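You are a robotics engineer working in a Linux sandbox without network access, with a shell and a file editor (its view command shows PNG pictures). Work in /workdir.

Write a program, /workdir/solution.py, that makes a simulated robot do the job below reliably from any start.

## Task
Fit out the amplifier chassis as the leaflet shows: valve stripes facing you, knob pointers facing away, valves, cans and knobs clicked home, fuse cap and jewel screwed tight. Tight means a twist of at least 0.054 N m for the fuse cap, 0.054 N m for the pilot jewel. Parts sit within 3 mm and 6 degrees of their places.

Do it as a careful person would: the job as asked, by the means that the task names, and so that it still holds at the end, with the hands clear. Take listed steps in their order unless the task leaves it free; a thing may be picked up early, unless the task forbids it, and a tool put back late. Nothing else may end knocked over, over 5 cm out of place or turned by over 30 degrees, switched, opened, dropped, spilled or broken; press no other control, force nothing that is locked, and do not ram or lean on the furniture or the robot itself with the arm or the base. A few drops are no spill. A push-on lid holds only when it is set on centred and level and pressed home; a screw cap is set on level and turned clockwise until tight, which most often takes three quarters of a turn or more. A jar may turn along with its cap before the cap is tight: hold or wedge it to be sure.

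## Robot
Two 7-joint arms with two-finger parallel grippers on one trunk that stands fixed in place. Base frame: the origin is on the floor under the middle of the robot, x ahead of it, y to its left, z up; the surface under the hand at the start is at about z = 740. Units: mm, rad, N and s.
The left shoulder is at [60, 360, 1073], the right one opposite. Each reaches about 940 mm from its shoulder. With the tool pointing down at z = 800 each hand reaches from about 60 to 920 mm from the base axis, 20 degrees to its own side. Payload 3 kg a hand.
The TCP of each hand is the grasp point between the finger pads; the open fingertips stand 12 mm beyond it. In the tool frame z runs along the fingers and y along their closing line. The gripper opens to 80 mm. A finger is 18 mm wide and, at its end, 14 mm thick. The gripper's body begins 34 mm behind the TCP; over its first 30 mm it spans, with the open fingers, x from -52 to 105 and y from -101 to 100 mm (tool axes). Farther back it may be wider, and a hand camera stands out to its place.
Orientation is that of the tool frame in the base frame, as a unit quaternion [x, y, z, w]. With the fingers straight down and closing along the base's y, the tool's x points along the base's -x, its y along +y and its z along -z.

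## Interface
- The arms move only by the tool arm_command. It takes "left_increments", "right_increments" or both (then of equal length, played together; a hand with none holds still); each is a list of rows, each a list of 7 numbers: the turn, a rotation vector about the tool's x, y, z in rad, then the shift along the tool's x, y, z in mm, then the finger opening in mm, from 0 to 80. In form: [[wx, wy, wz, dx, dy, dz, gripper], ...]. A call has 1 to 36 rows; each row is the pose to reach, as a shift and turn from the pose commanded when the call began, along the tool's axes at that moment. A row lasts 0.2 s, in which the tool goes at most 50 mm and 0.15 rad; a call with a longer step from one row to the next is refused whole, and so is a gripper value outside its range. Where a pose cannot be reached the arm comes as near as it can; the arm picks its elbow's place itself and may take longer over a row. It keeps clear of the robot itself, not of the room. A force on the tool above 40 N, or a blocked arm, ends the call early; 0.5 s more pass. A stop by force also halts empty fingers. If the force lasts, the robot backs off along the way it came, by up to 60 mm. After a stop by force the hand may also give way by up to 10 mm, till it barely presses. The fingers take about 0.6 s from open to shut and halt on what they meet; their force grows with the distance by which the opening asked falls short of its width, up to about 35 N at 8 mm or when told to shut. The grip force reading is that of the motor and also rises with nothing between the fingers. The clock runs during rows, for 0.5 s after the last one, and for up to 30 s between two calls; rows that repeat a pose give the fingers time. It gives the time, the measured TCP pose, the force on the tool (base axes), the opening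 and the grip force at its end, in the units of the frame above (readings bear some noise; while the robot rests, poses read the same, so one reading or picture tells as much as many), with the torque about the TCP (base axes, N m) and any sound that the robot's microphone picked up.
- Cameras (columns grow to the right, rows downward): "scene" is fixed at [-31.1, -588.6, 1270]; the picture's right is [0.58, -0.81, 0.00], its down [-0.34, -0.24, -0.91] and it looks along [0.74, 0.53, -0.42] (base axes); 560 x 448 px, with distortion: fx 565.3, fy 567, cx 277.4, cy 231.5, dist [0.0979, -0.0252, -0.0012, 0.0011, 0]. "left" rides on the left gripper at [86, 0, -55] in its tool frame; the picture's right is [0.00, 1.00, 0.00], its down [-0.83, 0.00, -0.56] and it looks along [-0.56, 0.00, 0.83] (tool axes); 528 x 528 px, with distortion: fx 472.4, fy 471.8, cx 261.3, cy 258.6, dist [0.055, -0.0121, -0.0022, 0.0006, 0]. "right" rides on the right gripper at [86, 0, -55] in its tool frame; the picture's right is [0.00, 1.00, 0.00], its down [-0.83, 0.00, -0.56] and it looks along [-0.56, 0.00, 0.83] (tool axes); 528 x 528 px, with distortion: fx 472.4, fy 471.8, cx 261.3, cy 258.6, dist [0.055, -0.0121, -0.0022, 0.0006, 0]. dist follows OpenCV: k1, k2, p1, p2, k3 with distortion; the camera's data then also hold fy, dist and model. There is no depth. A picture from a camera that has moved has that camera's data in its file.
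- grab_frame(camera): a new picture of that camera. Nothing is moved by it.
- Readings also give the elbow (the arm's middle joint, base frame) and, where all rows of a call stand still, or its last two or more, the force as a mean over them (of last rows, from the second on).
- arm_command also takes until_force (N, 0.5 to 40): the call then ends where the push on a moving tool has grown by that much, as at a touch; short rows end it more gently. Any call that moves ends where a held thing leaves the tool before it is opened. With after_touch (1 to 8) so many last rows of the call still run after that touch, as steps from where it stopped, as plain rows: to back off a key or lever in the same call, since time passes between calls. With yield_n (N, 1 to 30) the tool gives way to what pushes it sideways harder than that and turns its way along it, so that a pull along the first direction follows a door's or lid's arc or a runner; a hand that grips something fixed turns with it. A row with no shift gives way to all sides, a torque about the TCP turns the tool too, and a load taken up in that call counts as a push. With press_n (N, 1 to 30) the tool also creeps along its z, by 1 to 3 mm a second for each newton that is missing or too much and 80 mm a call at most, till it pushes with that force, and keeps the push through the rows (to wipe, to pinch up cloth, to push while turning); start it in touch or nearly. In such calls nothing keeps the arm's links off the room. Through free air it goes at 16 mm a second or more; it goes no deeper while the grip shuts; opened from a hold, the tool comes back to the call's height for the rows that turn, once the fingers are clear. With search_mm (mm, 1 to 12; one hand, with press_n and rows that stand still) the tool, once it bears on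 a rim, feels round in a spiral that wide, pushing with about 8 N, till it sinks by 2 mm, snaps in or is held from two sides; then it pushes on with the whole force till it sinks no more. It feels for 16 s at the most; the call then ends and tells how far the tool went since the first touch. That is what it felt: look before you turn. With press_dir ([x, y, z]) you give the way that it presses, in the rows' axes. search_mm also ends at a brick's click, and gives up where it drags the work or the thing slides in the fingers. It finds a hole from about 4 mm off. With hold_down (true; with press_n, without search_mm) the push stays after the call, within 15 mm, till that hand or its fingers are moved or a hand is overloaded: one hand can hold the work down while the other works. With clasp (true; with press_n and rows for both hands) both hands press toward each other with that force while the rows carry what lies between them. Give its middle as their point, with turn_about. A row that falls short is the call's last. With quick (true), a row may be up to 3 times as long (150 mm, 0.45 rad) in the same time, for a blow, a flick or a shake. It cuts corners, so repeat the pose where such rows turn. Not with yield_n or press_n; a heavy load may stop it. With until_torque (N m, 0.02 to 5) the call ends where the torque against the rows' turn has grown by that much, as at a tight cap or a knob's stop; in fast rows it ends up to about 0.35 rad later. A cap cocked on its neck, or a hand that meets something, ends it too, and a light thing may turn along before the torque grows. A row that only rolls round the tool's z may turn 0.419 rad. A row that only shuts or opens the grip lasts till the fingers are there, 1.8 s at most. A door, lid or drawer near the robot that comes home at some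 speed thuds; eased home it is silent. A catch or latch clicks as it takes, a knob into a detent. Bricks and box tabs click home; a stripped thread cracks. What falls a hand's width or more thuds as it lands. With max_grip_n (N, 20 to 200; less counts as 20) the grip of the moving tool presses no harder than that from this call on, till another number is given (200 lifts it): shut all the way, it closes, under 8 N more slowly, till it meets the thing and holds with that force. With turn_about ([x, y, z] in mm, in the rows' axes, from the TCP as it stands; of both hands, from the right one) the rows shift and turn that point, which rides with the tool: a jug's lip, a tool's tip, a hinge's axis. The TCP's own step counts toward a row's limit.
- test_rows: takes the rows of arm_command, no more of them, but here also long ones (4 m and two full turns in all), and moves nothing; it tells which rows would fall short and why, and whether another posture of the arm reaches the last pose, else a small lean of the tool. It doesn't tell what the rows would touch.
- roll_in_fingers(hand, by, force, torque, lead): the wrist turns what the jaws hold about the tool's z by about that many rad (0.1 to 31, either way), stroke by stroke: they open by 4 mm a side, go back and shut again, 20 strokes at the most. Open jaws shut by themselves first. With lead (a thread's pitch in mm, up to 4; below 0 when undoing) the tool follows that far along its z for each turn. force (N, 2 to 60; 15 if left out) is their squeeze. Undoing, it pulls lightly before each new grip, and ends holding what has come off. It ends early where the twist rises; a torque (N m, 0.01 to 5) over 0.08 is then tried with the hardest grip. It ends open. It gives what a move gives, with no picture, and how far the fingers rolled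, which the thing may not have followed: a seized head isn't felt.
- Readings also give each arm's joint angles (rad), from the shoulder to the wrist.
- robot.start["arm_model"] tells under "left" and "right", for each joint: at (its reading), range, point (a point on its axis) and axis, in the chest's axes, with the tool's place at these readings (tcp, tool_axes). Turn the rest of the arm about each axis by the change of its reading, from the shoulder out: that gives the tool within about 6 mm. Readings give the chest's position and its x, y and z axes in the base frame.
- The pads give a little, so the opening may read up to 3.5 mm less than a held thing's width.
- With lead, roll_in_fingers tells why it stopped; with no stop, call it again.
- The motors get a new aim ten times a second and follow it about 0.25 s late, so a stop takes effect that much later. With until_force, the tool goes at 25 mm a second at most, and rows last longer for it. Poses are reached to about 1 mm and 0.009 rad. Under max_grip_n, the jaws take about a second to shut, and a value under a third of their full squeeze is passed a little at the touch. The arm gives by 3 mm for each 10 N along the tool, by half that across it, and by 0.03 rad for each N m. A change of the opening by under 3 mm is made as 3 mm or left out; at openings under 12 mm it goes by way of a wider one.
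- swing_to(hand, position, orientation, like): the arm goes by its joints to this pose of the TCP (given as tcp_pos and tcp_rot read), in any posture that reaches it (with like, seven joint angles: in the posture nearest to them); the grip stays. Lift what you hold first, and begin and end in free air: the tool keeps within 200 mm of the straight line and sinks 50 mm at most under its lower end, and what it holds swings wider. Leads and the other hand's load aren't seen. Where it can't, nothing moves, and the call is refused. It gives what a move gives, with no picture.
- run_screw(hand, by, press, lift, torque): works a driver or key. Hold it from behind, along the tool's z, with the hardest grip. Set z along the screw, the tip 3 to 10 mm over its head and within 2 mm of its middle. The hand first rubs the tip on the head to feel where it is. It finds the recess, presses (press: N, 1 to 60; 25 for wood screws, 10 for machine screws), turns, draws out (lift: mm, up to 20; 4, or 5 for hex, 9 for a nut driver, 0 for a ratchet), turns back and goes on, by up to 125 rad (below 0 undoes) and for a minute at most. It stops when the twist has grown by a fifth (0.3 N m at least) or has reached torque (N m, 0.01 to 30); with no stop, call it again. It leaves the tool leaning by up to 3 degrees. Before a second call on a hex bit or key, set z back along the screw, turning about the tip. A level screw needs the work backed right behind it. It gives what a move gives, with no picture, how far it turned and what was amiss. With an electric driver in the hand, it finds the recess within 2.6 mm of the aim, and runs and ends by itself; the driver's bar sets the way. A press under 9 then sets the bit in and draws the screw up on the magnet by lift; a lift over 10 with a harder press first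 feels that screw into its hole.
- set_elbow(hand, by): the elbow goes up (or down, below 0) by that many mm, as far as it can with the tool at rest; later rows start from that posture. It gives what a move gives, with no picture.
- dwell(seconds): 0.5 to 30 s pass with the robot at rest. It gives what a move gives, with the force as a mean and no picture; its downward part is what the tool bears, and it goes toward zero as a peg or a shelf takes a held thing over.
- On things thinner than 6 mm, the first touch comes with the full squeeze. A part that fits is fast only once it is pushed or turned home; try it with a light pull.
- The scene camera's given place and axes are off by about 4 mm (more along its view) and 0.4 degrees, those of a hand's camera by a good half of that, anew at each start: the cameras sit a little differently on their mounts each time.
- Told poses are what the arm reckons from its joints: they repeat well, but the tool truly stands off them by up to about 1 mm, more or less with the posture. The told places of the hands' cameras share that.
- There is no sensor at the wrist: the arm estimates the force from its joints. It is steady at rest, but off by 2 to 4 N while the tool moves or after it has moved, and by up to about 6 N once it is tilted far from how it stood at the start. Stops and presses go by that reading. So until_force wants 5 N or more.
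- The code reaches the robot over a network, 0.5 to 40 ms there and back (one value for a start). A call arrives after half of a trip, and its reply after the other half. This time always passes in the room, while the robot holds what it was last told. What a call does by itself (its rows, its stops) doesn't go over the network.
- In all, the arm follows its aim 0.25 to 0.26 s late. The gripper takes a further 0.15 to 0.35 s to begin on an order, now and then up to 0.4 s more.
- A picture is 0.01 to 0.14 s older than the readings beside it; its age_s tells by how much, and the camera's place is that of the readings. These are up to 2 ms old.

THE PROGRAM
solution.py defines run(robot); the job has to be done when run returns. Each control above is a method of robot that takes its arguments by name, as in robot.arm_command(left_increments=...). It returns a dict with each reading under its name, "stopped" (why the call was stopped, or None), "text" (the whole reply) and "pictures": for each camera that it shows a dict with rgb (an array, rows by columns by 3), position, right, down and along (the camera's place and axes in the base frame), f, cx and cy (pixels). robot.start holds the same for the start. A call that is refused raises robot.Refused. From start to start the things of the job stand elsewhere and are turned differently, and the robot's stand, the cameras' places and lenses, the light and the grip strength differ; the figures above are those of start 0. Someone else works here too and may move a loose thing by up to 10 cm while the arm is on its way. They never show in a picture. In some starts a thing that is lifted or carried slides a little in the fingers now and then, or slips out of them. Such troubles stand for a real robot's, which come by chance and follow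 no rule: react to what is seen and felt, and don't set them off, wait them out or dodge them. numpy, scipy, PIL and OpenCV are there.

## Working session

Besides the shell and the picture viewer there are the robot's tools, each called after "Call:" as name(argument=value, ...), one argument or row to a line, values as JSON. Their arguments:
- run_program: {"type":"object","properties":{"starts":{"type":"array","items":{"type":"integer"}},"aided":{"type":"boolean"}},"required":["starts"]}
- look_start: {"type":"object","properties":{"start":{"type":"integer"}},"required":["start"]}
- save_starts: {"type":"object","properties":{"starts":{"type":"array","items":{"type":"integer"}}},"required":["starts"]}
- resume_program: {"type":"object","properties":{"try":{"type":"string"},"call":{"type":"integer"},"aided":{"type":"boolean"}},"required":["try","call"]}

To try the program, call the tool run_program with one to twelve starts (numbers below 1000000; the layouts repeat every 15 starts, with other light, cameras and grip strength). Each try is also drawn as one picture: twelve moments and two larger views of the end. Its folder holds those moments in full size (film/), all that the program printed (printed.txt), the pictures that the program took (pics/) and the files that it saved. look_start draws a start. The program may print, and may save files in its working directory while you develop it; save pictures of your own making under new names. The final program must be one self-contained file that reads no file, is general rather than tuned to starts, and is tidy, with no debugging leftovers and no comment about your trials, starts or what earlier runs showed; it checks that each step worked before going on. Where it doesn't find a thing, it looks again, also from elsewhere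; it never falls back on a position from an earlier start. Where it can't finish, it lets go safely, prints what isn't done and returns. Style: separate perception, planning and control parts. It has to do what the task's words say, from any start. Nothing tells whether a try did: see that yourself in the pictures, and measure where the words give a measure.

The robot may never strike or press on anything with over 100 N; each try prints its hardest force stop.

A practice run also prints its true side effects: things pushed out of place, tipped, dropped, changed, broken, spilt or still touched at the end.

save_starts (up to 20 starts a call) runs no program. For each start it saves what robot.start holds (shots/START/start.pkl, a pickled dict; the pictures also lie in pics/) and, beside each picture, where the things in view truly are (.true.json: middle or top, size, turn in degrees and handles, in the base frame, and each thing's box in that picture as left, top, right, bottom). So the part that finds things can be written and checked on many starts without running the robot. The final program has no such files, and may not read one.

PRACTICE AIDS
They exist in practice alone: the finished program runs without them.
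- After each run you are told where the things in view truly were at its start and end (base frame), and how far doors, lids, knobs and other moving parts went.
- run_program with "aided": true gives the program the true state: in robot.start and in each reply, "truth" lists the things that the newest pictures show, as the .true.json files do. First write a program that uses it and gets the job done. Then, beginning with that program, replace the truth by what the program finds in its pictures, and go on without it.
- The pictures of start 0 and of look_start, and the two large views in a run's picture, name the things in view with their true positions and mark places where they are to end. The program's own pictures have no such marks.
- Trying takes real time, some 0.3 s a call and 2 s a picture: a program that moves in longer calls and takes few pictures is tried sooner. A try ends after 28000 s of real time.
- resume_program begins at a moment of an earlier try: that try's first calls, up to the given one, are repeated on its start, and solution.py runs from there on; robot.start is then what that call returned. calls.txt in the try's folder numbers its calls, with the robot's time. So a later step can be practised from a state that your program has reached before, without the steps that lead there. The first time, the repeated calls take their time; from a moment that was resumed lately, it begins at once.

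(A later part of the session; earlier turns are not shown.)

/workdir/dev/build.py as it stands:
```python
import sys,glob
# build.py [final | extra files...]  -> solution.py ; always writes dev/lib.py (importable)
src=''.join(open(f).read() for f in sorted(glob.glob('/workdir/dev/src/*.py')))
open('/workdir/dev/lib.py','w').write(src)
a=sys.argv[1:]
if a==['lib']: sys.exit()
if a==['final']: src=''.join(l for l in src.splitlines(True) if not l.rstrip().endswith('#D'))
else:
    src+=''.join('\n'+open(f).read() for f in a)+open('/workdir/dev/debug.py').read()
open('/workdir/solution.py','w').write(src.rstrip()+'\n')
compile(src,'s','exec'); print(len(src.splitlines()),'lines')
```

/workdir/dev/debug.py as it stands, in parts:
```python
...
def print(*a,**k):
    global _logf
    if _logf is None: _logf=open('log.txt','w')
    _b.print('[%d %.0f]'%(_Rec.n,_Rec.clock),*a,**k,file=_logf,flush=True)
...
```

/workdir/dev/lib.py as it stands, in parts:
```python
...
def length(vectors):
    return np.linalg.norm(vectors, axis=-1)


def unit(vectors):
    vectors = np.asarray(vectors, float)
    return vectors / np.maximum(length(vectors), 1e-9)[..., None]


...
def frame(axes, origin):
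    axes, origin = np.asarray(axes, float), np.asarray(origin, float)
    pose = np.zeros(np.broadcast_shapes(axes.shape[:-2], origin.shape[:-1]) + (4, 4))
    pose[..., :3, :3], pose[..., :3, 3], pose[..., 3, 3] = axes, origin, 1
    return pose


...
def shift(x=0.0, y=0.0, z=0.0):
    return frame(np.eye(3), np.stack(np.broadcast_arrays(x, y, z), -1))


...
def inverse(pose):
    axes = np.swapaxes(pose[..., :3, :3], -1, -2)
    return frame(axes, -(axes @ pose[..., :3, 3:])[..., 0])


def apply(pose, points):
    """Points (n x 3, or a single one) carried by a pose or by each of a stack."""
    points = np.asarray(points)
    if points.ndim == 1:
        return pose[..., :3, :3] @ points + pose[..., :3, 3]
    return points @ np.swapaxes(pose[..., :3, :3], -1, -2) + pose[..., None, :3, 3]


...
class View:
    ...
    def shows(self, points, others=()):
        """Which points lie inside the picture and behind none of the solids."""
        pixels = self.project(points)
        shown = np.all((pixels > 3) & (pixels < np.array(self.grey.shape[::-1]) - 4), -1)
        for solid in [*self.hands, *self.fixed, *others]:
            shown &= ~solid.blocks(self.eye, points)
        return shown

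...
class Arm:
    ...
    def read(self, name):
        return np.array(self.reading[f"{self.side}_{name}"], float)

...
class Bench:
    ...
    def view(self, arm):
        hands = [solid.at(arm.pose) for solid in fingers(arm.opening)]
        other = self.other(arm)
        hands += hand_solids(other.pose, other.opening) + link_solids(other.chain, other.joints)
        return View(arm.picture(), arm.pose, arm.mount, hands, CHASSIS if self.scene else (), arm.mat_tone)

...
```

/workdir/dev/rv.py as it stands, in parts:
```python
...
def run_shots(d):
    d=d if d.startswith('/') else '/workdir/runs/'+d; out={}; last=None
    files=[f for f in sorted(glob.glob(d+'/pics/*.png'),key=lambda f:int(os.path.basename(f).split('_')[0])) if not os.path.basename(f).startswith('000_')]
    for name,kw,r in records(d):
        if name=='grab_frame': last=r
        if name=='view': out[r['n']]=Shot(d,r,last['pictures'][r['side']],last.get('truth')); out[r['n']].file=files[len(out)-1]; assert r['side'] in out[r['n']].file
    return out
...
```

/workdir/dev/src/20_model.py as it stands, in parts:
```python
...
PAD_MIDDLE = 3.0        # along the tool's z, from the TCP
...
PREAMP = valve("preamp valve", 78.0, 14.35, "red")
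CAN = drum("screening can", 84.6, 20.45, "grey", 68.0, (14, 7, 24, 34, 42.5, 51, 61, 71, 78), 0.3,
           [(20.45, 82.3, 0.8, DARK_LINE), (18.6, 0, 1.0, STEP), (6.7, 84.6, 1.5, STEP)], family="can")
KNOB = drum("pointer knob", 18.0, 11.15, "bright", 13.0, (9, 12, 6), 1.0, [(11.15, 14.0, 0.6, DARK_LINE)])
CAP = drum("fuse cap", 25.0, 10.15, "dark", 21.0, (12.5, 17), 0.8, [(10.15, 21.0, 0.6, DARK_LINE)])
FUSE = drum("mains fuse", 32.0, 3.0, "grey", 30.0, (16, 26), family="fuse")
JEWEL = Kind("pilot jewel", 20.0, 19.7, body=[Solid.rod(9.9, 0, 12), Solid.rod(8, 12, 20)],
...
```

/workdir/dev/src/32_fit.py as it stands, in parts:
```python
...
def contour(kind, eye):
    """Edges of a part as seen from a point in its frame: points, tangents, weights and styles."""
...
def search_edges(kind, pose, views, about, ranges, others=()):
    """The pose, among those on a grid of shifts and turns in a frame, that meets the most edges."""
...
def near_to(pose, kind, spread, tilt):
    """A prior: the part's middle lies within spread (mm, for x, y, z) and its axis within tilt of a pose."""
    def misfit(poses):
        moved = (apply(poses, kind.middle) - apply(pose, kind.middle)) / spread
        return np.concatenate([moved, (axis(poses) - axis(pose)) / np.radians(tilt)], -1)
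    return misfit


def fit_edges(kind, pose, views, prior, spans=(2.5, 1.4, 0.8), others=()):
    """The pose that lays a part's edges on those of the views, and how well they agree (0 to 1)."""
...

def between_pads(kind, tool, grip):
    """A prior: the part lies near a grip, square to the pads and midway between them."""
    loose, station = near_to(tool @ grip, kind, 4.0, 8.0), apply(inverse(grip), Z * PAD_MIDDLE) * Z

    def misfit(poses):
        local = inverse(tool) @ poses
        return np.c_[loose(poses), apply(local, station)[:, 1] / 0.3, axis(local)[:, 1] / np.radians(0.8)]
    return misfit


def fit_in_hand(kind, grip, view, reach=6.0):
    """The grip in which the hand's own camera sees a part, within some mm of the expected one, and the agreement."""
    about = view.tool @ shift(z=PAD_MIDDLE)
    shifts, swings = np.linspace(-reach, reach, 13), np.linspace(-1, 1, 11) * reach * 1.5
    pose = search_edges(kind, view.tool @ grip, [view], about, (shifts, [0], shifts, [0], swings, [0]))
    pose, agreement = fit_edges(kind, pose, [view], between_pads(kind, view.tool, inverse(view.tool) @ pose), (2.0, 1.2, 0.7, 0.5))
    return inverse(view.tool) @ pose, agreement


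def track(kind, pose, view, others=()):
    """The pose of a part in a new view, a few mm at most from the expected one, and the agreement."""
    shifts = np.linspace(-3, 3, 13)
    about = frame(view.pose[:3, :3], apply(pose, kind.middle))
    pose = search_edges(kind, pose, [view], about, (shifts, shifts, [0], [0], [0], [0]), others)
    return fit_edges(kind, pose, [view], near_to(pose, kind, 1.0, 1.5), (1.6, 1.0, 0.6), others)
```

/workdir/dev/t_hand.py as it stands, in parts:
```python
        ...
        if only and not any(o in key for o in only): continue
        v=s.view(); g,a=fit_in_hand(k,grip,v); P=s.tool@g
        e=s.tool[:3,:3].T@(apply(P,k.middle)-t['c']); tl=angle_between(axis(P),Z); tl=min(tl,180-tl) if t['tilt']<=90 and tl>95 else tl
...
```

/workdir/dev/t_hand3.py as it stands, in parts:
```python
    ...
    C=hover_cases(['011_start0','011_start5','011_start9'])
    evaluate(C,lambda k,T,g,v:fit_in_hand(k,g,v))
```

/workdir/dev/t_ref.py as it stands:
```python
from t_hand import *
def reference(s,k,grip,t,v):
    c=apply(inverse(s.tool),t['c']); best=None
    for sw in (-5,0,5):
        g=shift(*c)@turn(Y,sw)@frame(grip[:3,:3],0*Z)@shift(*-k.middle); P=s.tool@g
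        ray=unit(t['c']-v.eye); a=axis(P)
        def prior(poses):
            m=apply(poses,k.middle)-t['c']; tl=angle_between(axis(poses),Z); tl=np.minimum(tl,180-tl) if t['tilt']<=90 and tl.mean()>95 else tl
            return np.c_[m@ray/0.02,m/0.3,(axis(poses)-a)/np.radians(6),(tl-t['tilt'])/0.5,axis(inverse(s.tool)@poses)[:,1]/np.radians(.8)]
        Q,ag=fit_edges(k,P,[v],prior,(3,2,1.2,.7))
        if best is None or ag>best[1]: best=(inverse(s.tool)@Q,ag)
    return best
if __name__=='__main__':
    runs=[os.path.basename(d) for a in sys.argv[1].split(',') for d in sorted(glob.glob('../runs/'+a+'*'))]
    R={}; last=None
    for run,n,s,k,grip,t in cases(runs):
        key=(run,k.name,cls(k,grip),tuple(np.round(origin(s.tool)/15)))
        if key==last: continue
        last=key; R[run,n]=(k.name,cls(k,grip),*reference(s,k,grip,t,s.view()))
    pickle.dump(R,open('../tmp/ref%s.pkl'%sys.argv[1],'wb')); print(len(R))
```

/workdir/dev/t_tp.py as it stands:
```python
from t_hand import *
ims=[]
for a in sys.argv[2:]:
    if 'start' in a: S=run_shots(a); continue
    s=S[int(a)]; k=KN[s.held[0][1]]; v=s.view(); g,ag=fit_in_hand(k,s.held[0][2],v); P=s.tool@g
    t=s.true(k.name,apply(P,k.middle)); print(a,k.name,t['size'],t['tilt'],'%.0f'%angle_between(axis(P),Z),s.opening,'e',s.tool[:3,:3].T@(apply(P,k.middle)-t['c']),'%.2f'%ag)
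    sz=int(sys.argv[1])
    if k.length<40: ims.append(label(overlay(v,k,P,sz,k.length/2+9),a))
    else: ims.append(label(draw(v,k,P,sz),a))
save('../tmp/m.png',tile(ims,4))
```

```bash
cd /workdir/dev && python3 - <<'E'
p='src/20_model.py'; s=open(p).read()
s=s.replace('84.6, 20.45,','84.6, 20.55,').replace("(20.45, 82.3,","(20.55, 82.3,").replace("(18.6, 0,","(18.45, 0,").replace("(6.7, 84.6,","(6.8, 84.6,")
open(p,'w').write(s)
p='src/32_fit.py'; s=open(p).read()
old=s[s.index("def fit_in_hand"):s.index("def track")]
new='''def fit_in_hand(kind, tool, grip, view, reach=6.0):
    """The grip in which a view shows a held part, within some mm of the expected one, and the agreement.

    A view tells the distance of a short piece poorly: that is kept as expected, unless the part has clearly moved."""
    shifts, swings = np.linspace(-reach, reach, 13), np.linspace(-1, 1, 11) * reach * 1.5
    pose = search_edges(kind, tool @ grip, [view], tool @ shift(z=PAD_MIDDLE), (shifts, [0], shifts, [0], swings, [0]))
    pose, agreement = fit_edges(kind, pose, [view], between_pads(kind, tool, inverse(tool) @ pose), (2.0, 1.2, 0.7, 0.5))
    edges = contour(kind, apply(inverse(pose), view.eye))[0]
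    edges = edges[view.shows(apply(pose, edges))]
    if len(edges) < 6:
        return grip, 0.0
    sight, station = unit(apply(pose, edges.mean(0)) - view.eye), held_at(grip)
    moved = apply(pose, station) - apply(tool @ grip, station)
    seen_within, expected_within = 0.5 if np.ptp(edges[:, 2]) > 50 else 2.0, 0.8 + length(np.cross(moved, sight))
    pull = seen_within ** 2 / (seen_within ** 2 + expected_within ** 2) * (moved @ sight)
    return inverse(tool) @ shift(*-pull * sight) @ pose, agreement


'''
s=s.replace(old,new)
s=s.replace('''def between_pads(kind, tool, grip):''','''def held_at(grip):
    """The point of a part's axis that lies between the pads, in the part's frame."""
    return apply(inverse(grip), Z * PAD_MIDDLE) * Z


def between_pads(kind, tool, grip):''').replace("loose, station = near_to(tool @ grip, kind, 4.0, 8.0), apply(inverse(grip), Z * PAD_MIDDLE) * Z","loose, station = near_to(tool @ grip, kind, 4.0, 8.0), held_at(grip)")
open(p,'w').write(s)
for f in ('t_hand.py','t_tp.py'):
    s=open(f).read().replace("fit_in_hand(k,grip,v)","fit_in_hand(k,s.tool,grip,v)").replace("fit_in_hand(k,s.held[0][2],v)","fit_in_hand(k,s.tool,s.held[0][2],v)"); open(f,'w').write(s)
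s=open('t_hand3.py').read().replace("lambda k,T,g,v:fit_in_hand(k,g,v)","fit_in_hand"); open('t_hand3.py','w').write(s)
E
python3 build.py lib; OMP_NUM_THREADS=1 python3 t_ref.py 011;  OMP_NUM_THREADS=1 python3 t_hand2.py 011 1.0
```

```text
288
fusec crown   n  4 mean [-0.4  0.3 -1.8] sd [0.53 0.44 1.73] agree 0.56 +0.03 worst [(9, 1063, 1.6, 0.09), (9, 1065, 0.5, -0.03), (9, 1063, 0.3, 0.08)]
mainsf crown  n 10 mean [-2.  -0.3 -2.9] sd [2.19 1.24 4.67] agree 0.50 +0.05 worst [(5, 1284, 5.4, 0.05), (9, 1015, 5.0, -0.0), (0, 1613, 4.7, -0.02)]
pilotj crown  n  4 mean [ 0.3 -0.2  1.1] sd [0.26 0.13 0.29] agree 0.66 +0.07 worst [(0, 1641, 0.6, -0.01), (0, 1643, 0.5, 0.13), (0, 1641, 0.5, -0.0)]
pointk crown  n 20 mean [ 0.1  0.1 -0.7] sd [0.74 0.51 1.9 ] agree 0.57 +0.08 worst [(9, 1088, 2.2, 0.21), (9, 1136, 1.5, 0.25), (9, 1136, 1.4, 0.26)]
powerv crown  n250 mean [-0.1 -0.4 -0.4] sd [1.28 0.95 0.9 ] agree 0.61 +0.05 worst [(0, 487, 14.3, -0.12), (5, 742, 11.8, 0.01), (5, 723, 5.6, 0.17)]
powerv side+  n 56 mean [ 0.4 -0.7 -1.1] sd [0.82 2.19 3.17] agree 0.57 +0.05 worst [(9, 616, 7.0, 0.02), (9, 652, 5.5, -0.03), (0, 109, 5.4, 0.0)]
powerv side-  n 22 mean [-0.4  0.1 -0.5] sd [1.26 0.6  2.08] agree 0.54 +0.05 worst [(5, 614, 4.2, 0.04), (5, 614, 2.5, 0.06), (9, 534, 2.3, 0.03)]
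preamv crown  n100 mean [-0.1 -0.9 -0.9] sd [0.4  0.61 0.69] agree 0.62 +0.03 worst [(0, 836, 2.3, 0.1), (0, 1328, 1.9, 0.01), (0, 989, 1.8, 0.06)]
preamv foot   n  8 mean [-0.5 -0.7 -0.7] sd [0.58 0.75 2.43] agree 0.65 +0.08 worst [(0, 1403, 2.2, 0.33), (0, 1403, 2.1, 0.31), (0, 1412, 1.7, 0.01)]
preamv side+  n  8 mean [ 0.5 -1.8 -3.8] sd [0.94 1.38 2.64] agree 0.68 +0.07 worst [(0, 821, 4.9, -0.13), (0, 821, 4.0, -0.0), (0, 1368, 2.1, 0.14)]
preamv side-  n 10 mean [-0.9  1.1  2.5] sd [2.33 2.41 5.95] agree 0.43 +0.08 worst [(9, 835, 6.9, 0.04), (9, 809, 5.3, -0.06), (9, 809, 4.9, -0.01)]
rectiv crown  n 18 mean [ 0.3 -0.6 -0.1] sd [0.62 0.48 1.05] agree 0.60 +0.04 worst [(9, 775, 2.0, 0.17), (9, 775, 2.0, 0.17), (9, 773, 1.5, 0.03)]
rectiv foot   n  4 mean [0.1 0.1 1.1] sd [0.29 0.38 0.24] agree 0.54 +0.07 worst [(5, 859, 0.6, 0.02), (5, 859, 0.6, 0.03), (5, 854, 0.4, 0.11)]
rectiv side+  n  4 mean [0.3 0.7 1.2] sd [0.43 1.75 5.3 ] agree 0.58 +0.06 worst [(9, 760, 3.7, 0.09), (9, 764, 1.1, 0.04), (9, 760, 0.4, 0.08)]
rectiv side-  n  4 mean [-0.7  0.2 -0.7] sd [1.21 0.65 0.91] agree 0.59 -0.01 worst [(0, 715, 3.0, -0.05), (0, 715, 0.5, 0.0), (0, 719, 0.4, -0.01)]
screec crown  n 24 mean [ 0.4 -0.7 -0. ] sd [0.59 0.63 0.55] agree 0.55 +0.04 worst [(0, 1532, 2.2, 0.07), (0, 1532, 2.2, 0.06), (5, 1259, 1.7, -0.02)]
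screec side+  n 30 mean [-0.  -0.   0.2] sd [0.47 0.49 1.04] agree 0.63 +0.03 worst [(0, 1573, 1.7, -0.02), (0, 1577, 1.1, 0.03), (9, 910, 1.0, 0.1)]
```

```bash
cd /workdir/dev && python3 - <<'E'
p='src/32_fit.py'; s=open(p).read()
old=s[s.index("def fit_in_hand"):s.index("def track")]
new='''def fit_in_hand(kind, tool, grip, view, reach=6.0):
    """The grip in which a view shows a held part, within some mm of the expected one, and the agreement.

    A view tells the distance of a short piece poorly: that is kept as expected, unless the part has clearly moved."""
    shifts, swings = np.linspace(-reach, reach, 13), np.linspace(-1, 1, 11) * reach * 1.5
    pose = search_edges(kind, tool @ grip, [view], tool @ shift(z=PAD_MIDDLE), (shifts, [0], shifts, [0], swings, [0]))
    square = between_pads(kind, tool, inverse(tool) @ pose)
    pose, agreement = fit_edges(kind, pose, [view], square, (2.0, 1.2, 0.7))
    edges = contour(kind, apply(inverse(pose), view.eye))[0]
    edges = edges[view.shows(apply(pose, edges))]
    if len(edges) < 6:
        return grip, 0.0
    sight, station = unit(apply(pose, edges.mean(0)) - view.eye), held_at(grip)
    moved = apply(pose, station) - apply(tool @ grip, station)
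    seen_within, expected_within = 0.5 if np.ptp(edges[:, 2]) > 50 else 2.0, 0.8 + length(np.cross(moved, sight))
    pose = shift(*-sight * (moved @ sight) / (1 + (expected_within / seen_within) ** 2)) @ pose
    depth = apply(pose, station) @ sight

    def prior(poses):
        return np.c_[square(poses), (apply(poses, station) @ sight - depth) / 0.1]

    return inverse(tool) @ fit_edges(kind, pose, [view], prior, (1.0, 0.6))[0], agreement


'''
s=s.replace(old,new); open(p,'w').write(s)
E
python3 build.py lib; OMP_NUM_THREADS=1 python3 t_hand2.py 011 1.0 & (rm -f ../tmp/m.png; OMP_NUM_THREADS=1 python3 t_tp.py 400 011_start0 487 1613 011_start5 742 723 1284 011_start9 835 616 1015 > ../tmp/o.txt); wait; cat ../tmp/o.txt
```

```text
fusec crown   n  4 mean [-0.4  0.3 -1.8] sd [0.57 0.46 1.75] agree 0.58 +0.04 worst [(9, 1063, 1.6, 0.1), (9, 1063, 0.5, 0.09), (9, 1065, 0.5, -0.0)]
mainsf crown  n 10 mean [-2.  -0.2 -2.9] sd [2.16 1.25 4.57] agree 0.51 +0.06 worst [(5, 1284, 5.6, 0.06), (0, 1613, 4.7, -0.01), (9, 1015, 4.6, 0.01)]
pilotj crown  n  4 mean [ 0.3 -0.2  1. ] sd [0.3  0.12 0.27] agree 0.69 +0.09 worst [(0, 1641, 0.6, 0.02), (0, 1641, 0.5, 0.02), (0, 1643, 0.5, 0.17)]
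pointk crown  n 20 mean [ 0.2  0.1 -0.7] sd [0.76 0.5  1.89] agree 0.57 +0.09 worst [(9, 1088, 2.2, 0.21), (9, 1136, 1.5, 0.26), (9, 1136, 1.4, 0.26)]
powerv crown  n250 mean [-0.1 -0.4 -0.3] sd [1.28 0.94 0.88] agree 0.62 +0.06 worst [(0, 487, 14.3, -0.1), (5, 742, 11.7, 0.02), (5, 723, 5.5, 0.17)]
powerv side+  n 56 mean [ 0.4 -0.6 -1. ] sd [0.87 2.08 2.87] agree 0.58 +0.07 worst [(0, 109, 6.4, 0.0), (9, 616, 6.2, 0.03), (0, 657, 5.0, 0.0)]
powerv side-  n 22 mean [-0.4  0.1 -0.5] sd [1.27 0.6  2.09] agree 0.56 +0.06 worst [(5, 614, 4.1, 0.08), (5, 614, 2.7, 0.07), (9, 534, 2.2, 0.04)]
preamv crown  n100 mean [-0.1 -0.8 -0.8] sd [0.38 0.56 0.64] agree 0.64 +0.05 worst [(0, 836, 2.4, 0.09), (0, 1382, 2.0, 0.04), (0, 836, 1.9, 0.1)]
preamv foot   n  8 mean [-0.6 -0.7 -0.8] sd [0.62 0.7  2.39] agree 0.66 +0.09 worst [(0, 1403, 2.2, 0.29), (0, 1403, 2.1, 0.32), (0, 1412, 1.7, -0.01)]
preamv side+  n  8 mean [ 0.5 -1.6 -3.3] sd [0.95 1.36 2.56] agree 0.70 +0.08 worst [(0, 821, 4.7, -0.08), (0, 821, 3.9, 0.01), (0, 1368, 1.4, 0.14)]
preamv side-  n 10 mean [-0.9  1.1  2.5] sd [2.32 2.41 5.94] agree 0.45 +0.09 worst [(9, 835, 7.0, 0.05), (9, 809, 5.2, -0.04), (9, 809, 4.9, 0.02)]
rectiv crown  n 18 mean [ 0.4 -0.6 -0.1] sd [0.6  0.43 1.01] agree 0.61 +0.06 worst [(9, 775, 2.1, 0.19), (9, 775, 2.0, 0.19), (9, 773, 1.4, 0.04)]
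rectiv foot   n  4 mean [0.  0.2 1. ] sd [0.32 0.43 0.32] agree 0.57 +0.09 worst [(5, 859, 0.7, 0.04), (5, 859, 0.7, 0.04), (5, 854, 0.5, 0.14)]
rectiv side+  n  4 mean [0.3 0.5 0.6] sd [0.45 2.15 5.62] agree 0.60 +0.08 worst [(9, 760, 4.1, 0.11), (9, 764, 1.9, 0.05), (9, 764, 0.4, 0.07)]
rectiv side-  n  4 mean [-0.7  0.2 -0.8] sd [1.3  0.69 1.02] agree 0.61 +0.01 worst [(0, 715, 3.3, -0.02), (0, 715, 0.5, 0.03), (0, 719, 0.4, 0.02)]
screec crown  n 24 mean [ 0.5 -0.6 -0. ] sd [0.58 0.63 0.54] agree 0.55 +0.05 worst [(0, 1532, 2.2, 0.07), (0, 1532, 2.1, 0.06), (5, 1259, 1.7, -0.02)]
screec side+  n 30 mean [0.  0.1 0.4] sd [0.43 0.61 1.06] agree 0.64 +0.05 worst [(0, 1573, 1.6, -0.01), (0, 1516, 1.2, -0.02), (5, 1243, 1.2, 0.05)]
487 power valve [33.0, 33.0, 106.0] 1 1 31.2 e [-0.23  0.36  0.44] 0.59
1613 mains fuse [6.0, 6.0, 32.0] 1 3 5.3 e [ 0.16 -0.42  0.3 ] 0.56
742 power valve [33.0, 33.0, 106.0] 66 66 30.2 e [ 0.23 -1.4  -0.42] 0.64
723 power valve [33.0, 33.0, 106.0] 0 0 31.1 e [-0.1  -1.64 -0.46] 0.66
1284 mains fuse [6.0, 6.0, 32.0] 1 1 5.3 e [-0.19  0.5  -0.58] 0.51
835 preamp valve [32.0, 32.0, 78.0] 97 88 31.2 e [ 7.03  1.32 -1.97] 0.52
616 power valve [33.0, 33.0, 106.0] 44 47 30.8 e [ 2.53 -0.42 -0.55] 0.67
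1015 mains fuse [6.0, 6.0, 32.0] 3 0 5.3 e [ 0.75 -0.17  0.5 ] 0.47
```

View /workdir/tmp/m.png

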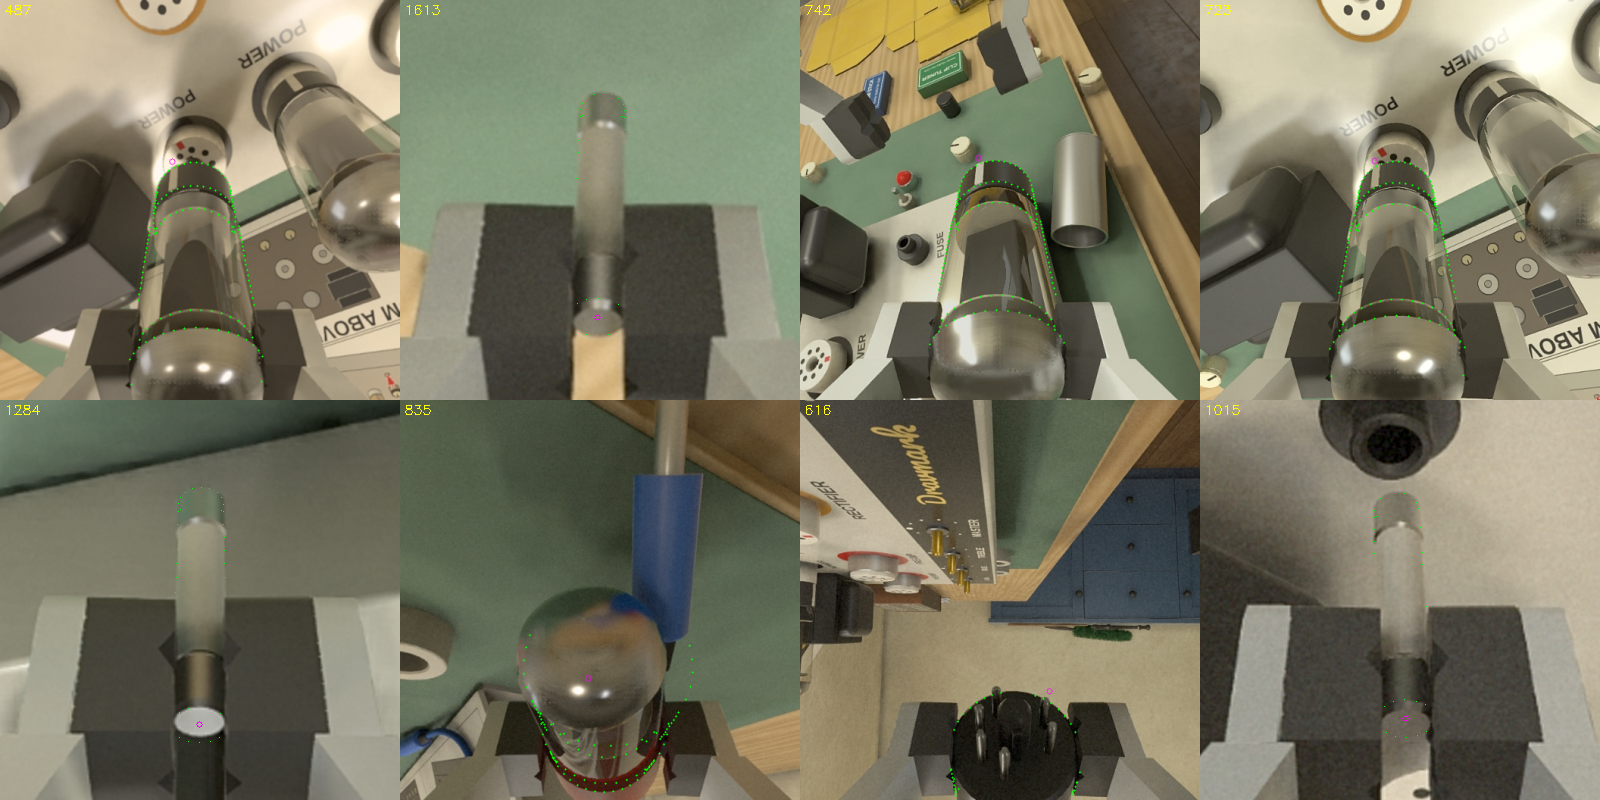

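```bash
cd /workdir/dev && sed -i 's/30.0, (16, 26), family="fuse")/30.0, (16, 26), 0.0, [(3.0, 6.0, 2.0, STEP), (3.0, 26.0, 2.0, STEP)], family="fuse")/' src/20_model.py && python3 build.py lib && OMP_NUM_THREADS=1 python3 t_hand2.py 011 1.0 mains; sed -n '/^\[884 /,/^\[913 /p' ../runs/011_start5/log.txt | sed -e 's/  */ /g' | cut -c1-150 | head -14; sed -n '/^\[792 /,/^\[806 /p' ../runs/011_start9/log.txt | sed -e 's/  */ /g' | cut -c1-150 | tail -8; python3 - <<'E'
from rv import *
print([n for n in run_shots('011_start5') if 884<n<980],[n for n in run_shots('011_start9') if 792<n<812])
E
```

```text
mainsf crown  n 10 mean [-0.1  0.6 -1.6] sd [0.89 1.04 1.31] agree 0.49 +0.05 worst [(0, 1615, 3.2, -0.06), (0, 1615, 2.1, 0.01), (9, 1015, 1.6, 0.06)]
[1189 2312] camera fix None
[1194 2317] touch at 0.5 nudge 0 0 0 [ 2.6 -0.3 6.7]
[1195 2319] >> arm_command ['heard: snap']
[1196 2320] pressed to -1.2 now -1.3 ['heard: snap'] [ 2. -2.5 10.3]
[1199 2324] SEATED pointer knob at (-72, -19) agree 0.43 off [-0.1 0.3 0. ] tilt 0.4 yaw 2.4
[1199 2324] mine pointer [-72. -18.7 10. ] ax [0.0, -0.01, 1.0] mk 2 | err [ 0.6 -0.7 0.2] true yaw -88.0 tilt 0 my tilt 0
[1200 2328] Not done: power valve at (62, 28), power valve at (62, -84), preamp valve at (-10, 140), preamp valve at (-10, 60), screening can at (-10,
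[1200 2328] real 3861 cpu 646
[885, 887, 889, 891, 894, 902, 904, 907, 915, 917, 920, 928, 930, 933, 939, 941, 944, 952, 954, 957, 965, 967, 970, 977] [795, 797, 800, 805, 809, 810]
```

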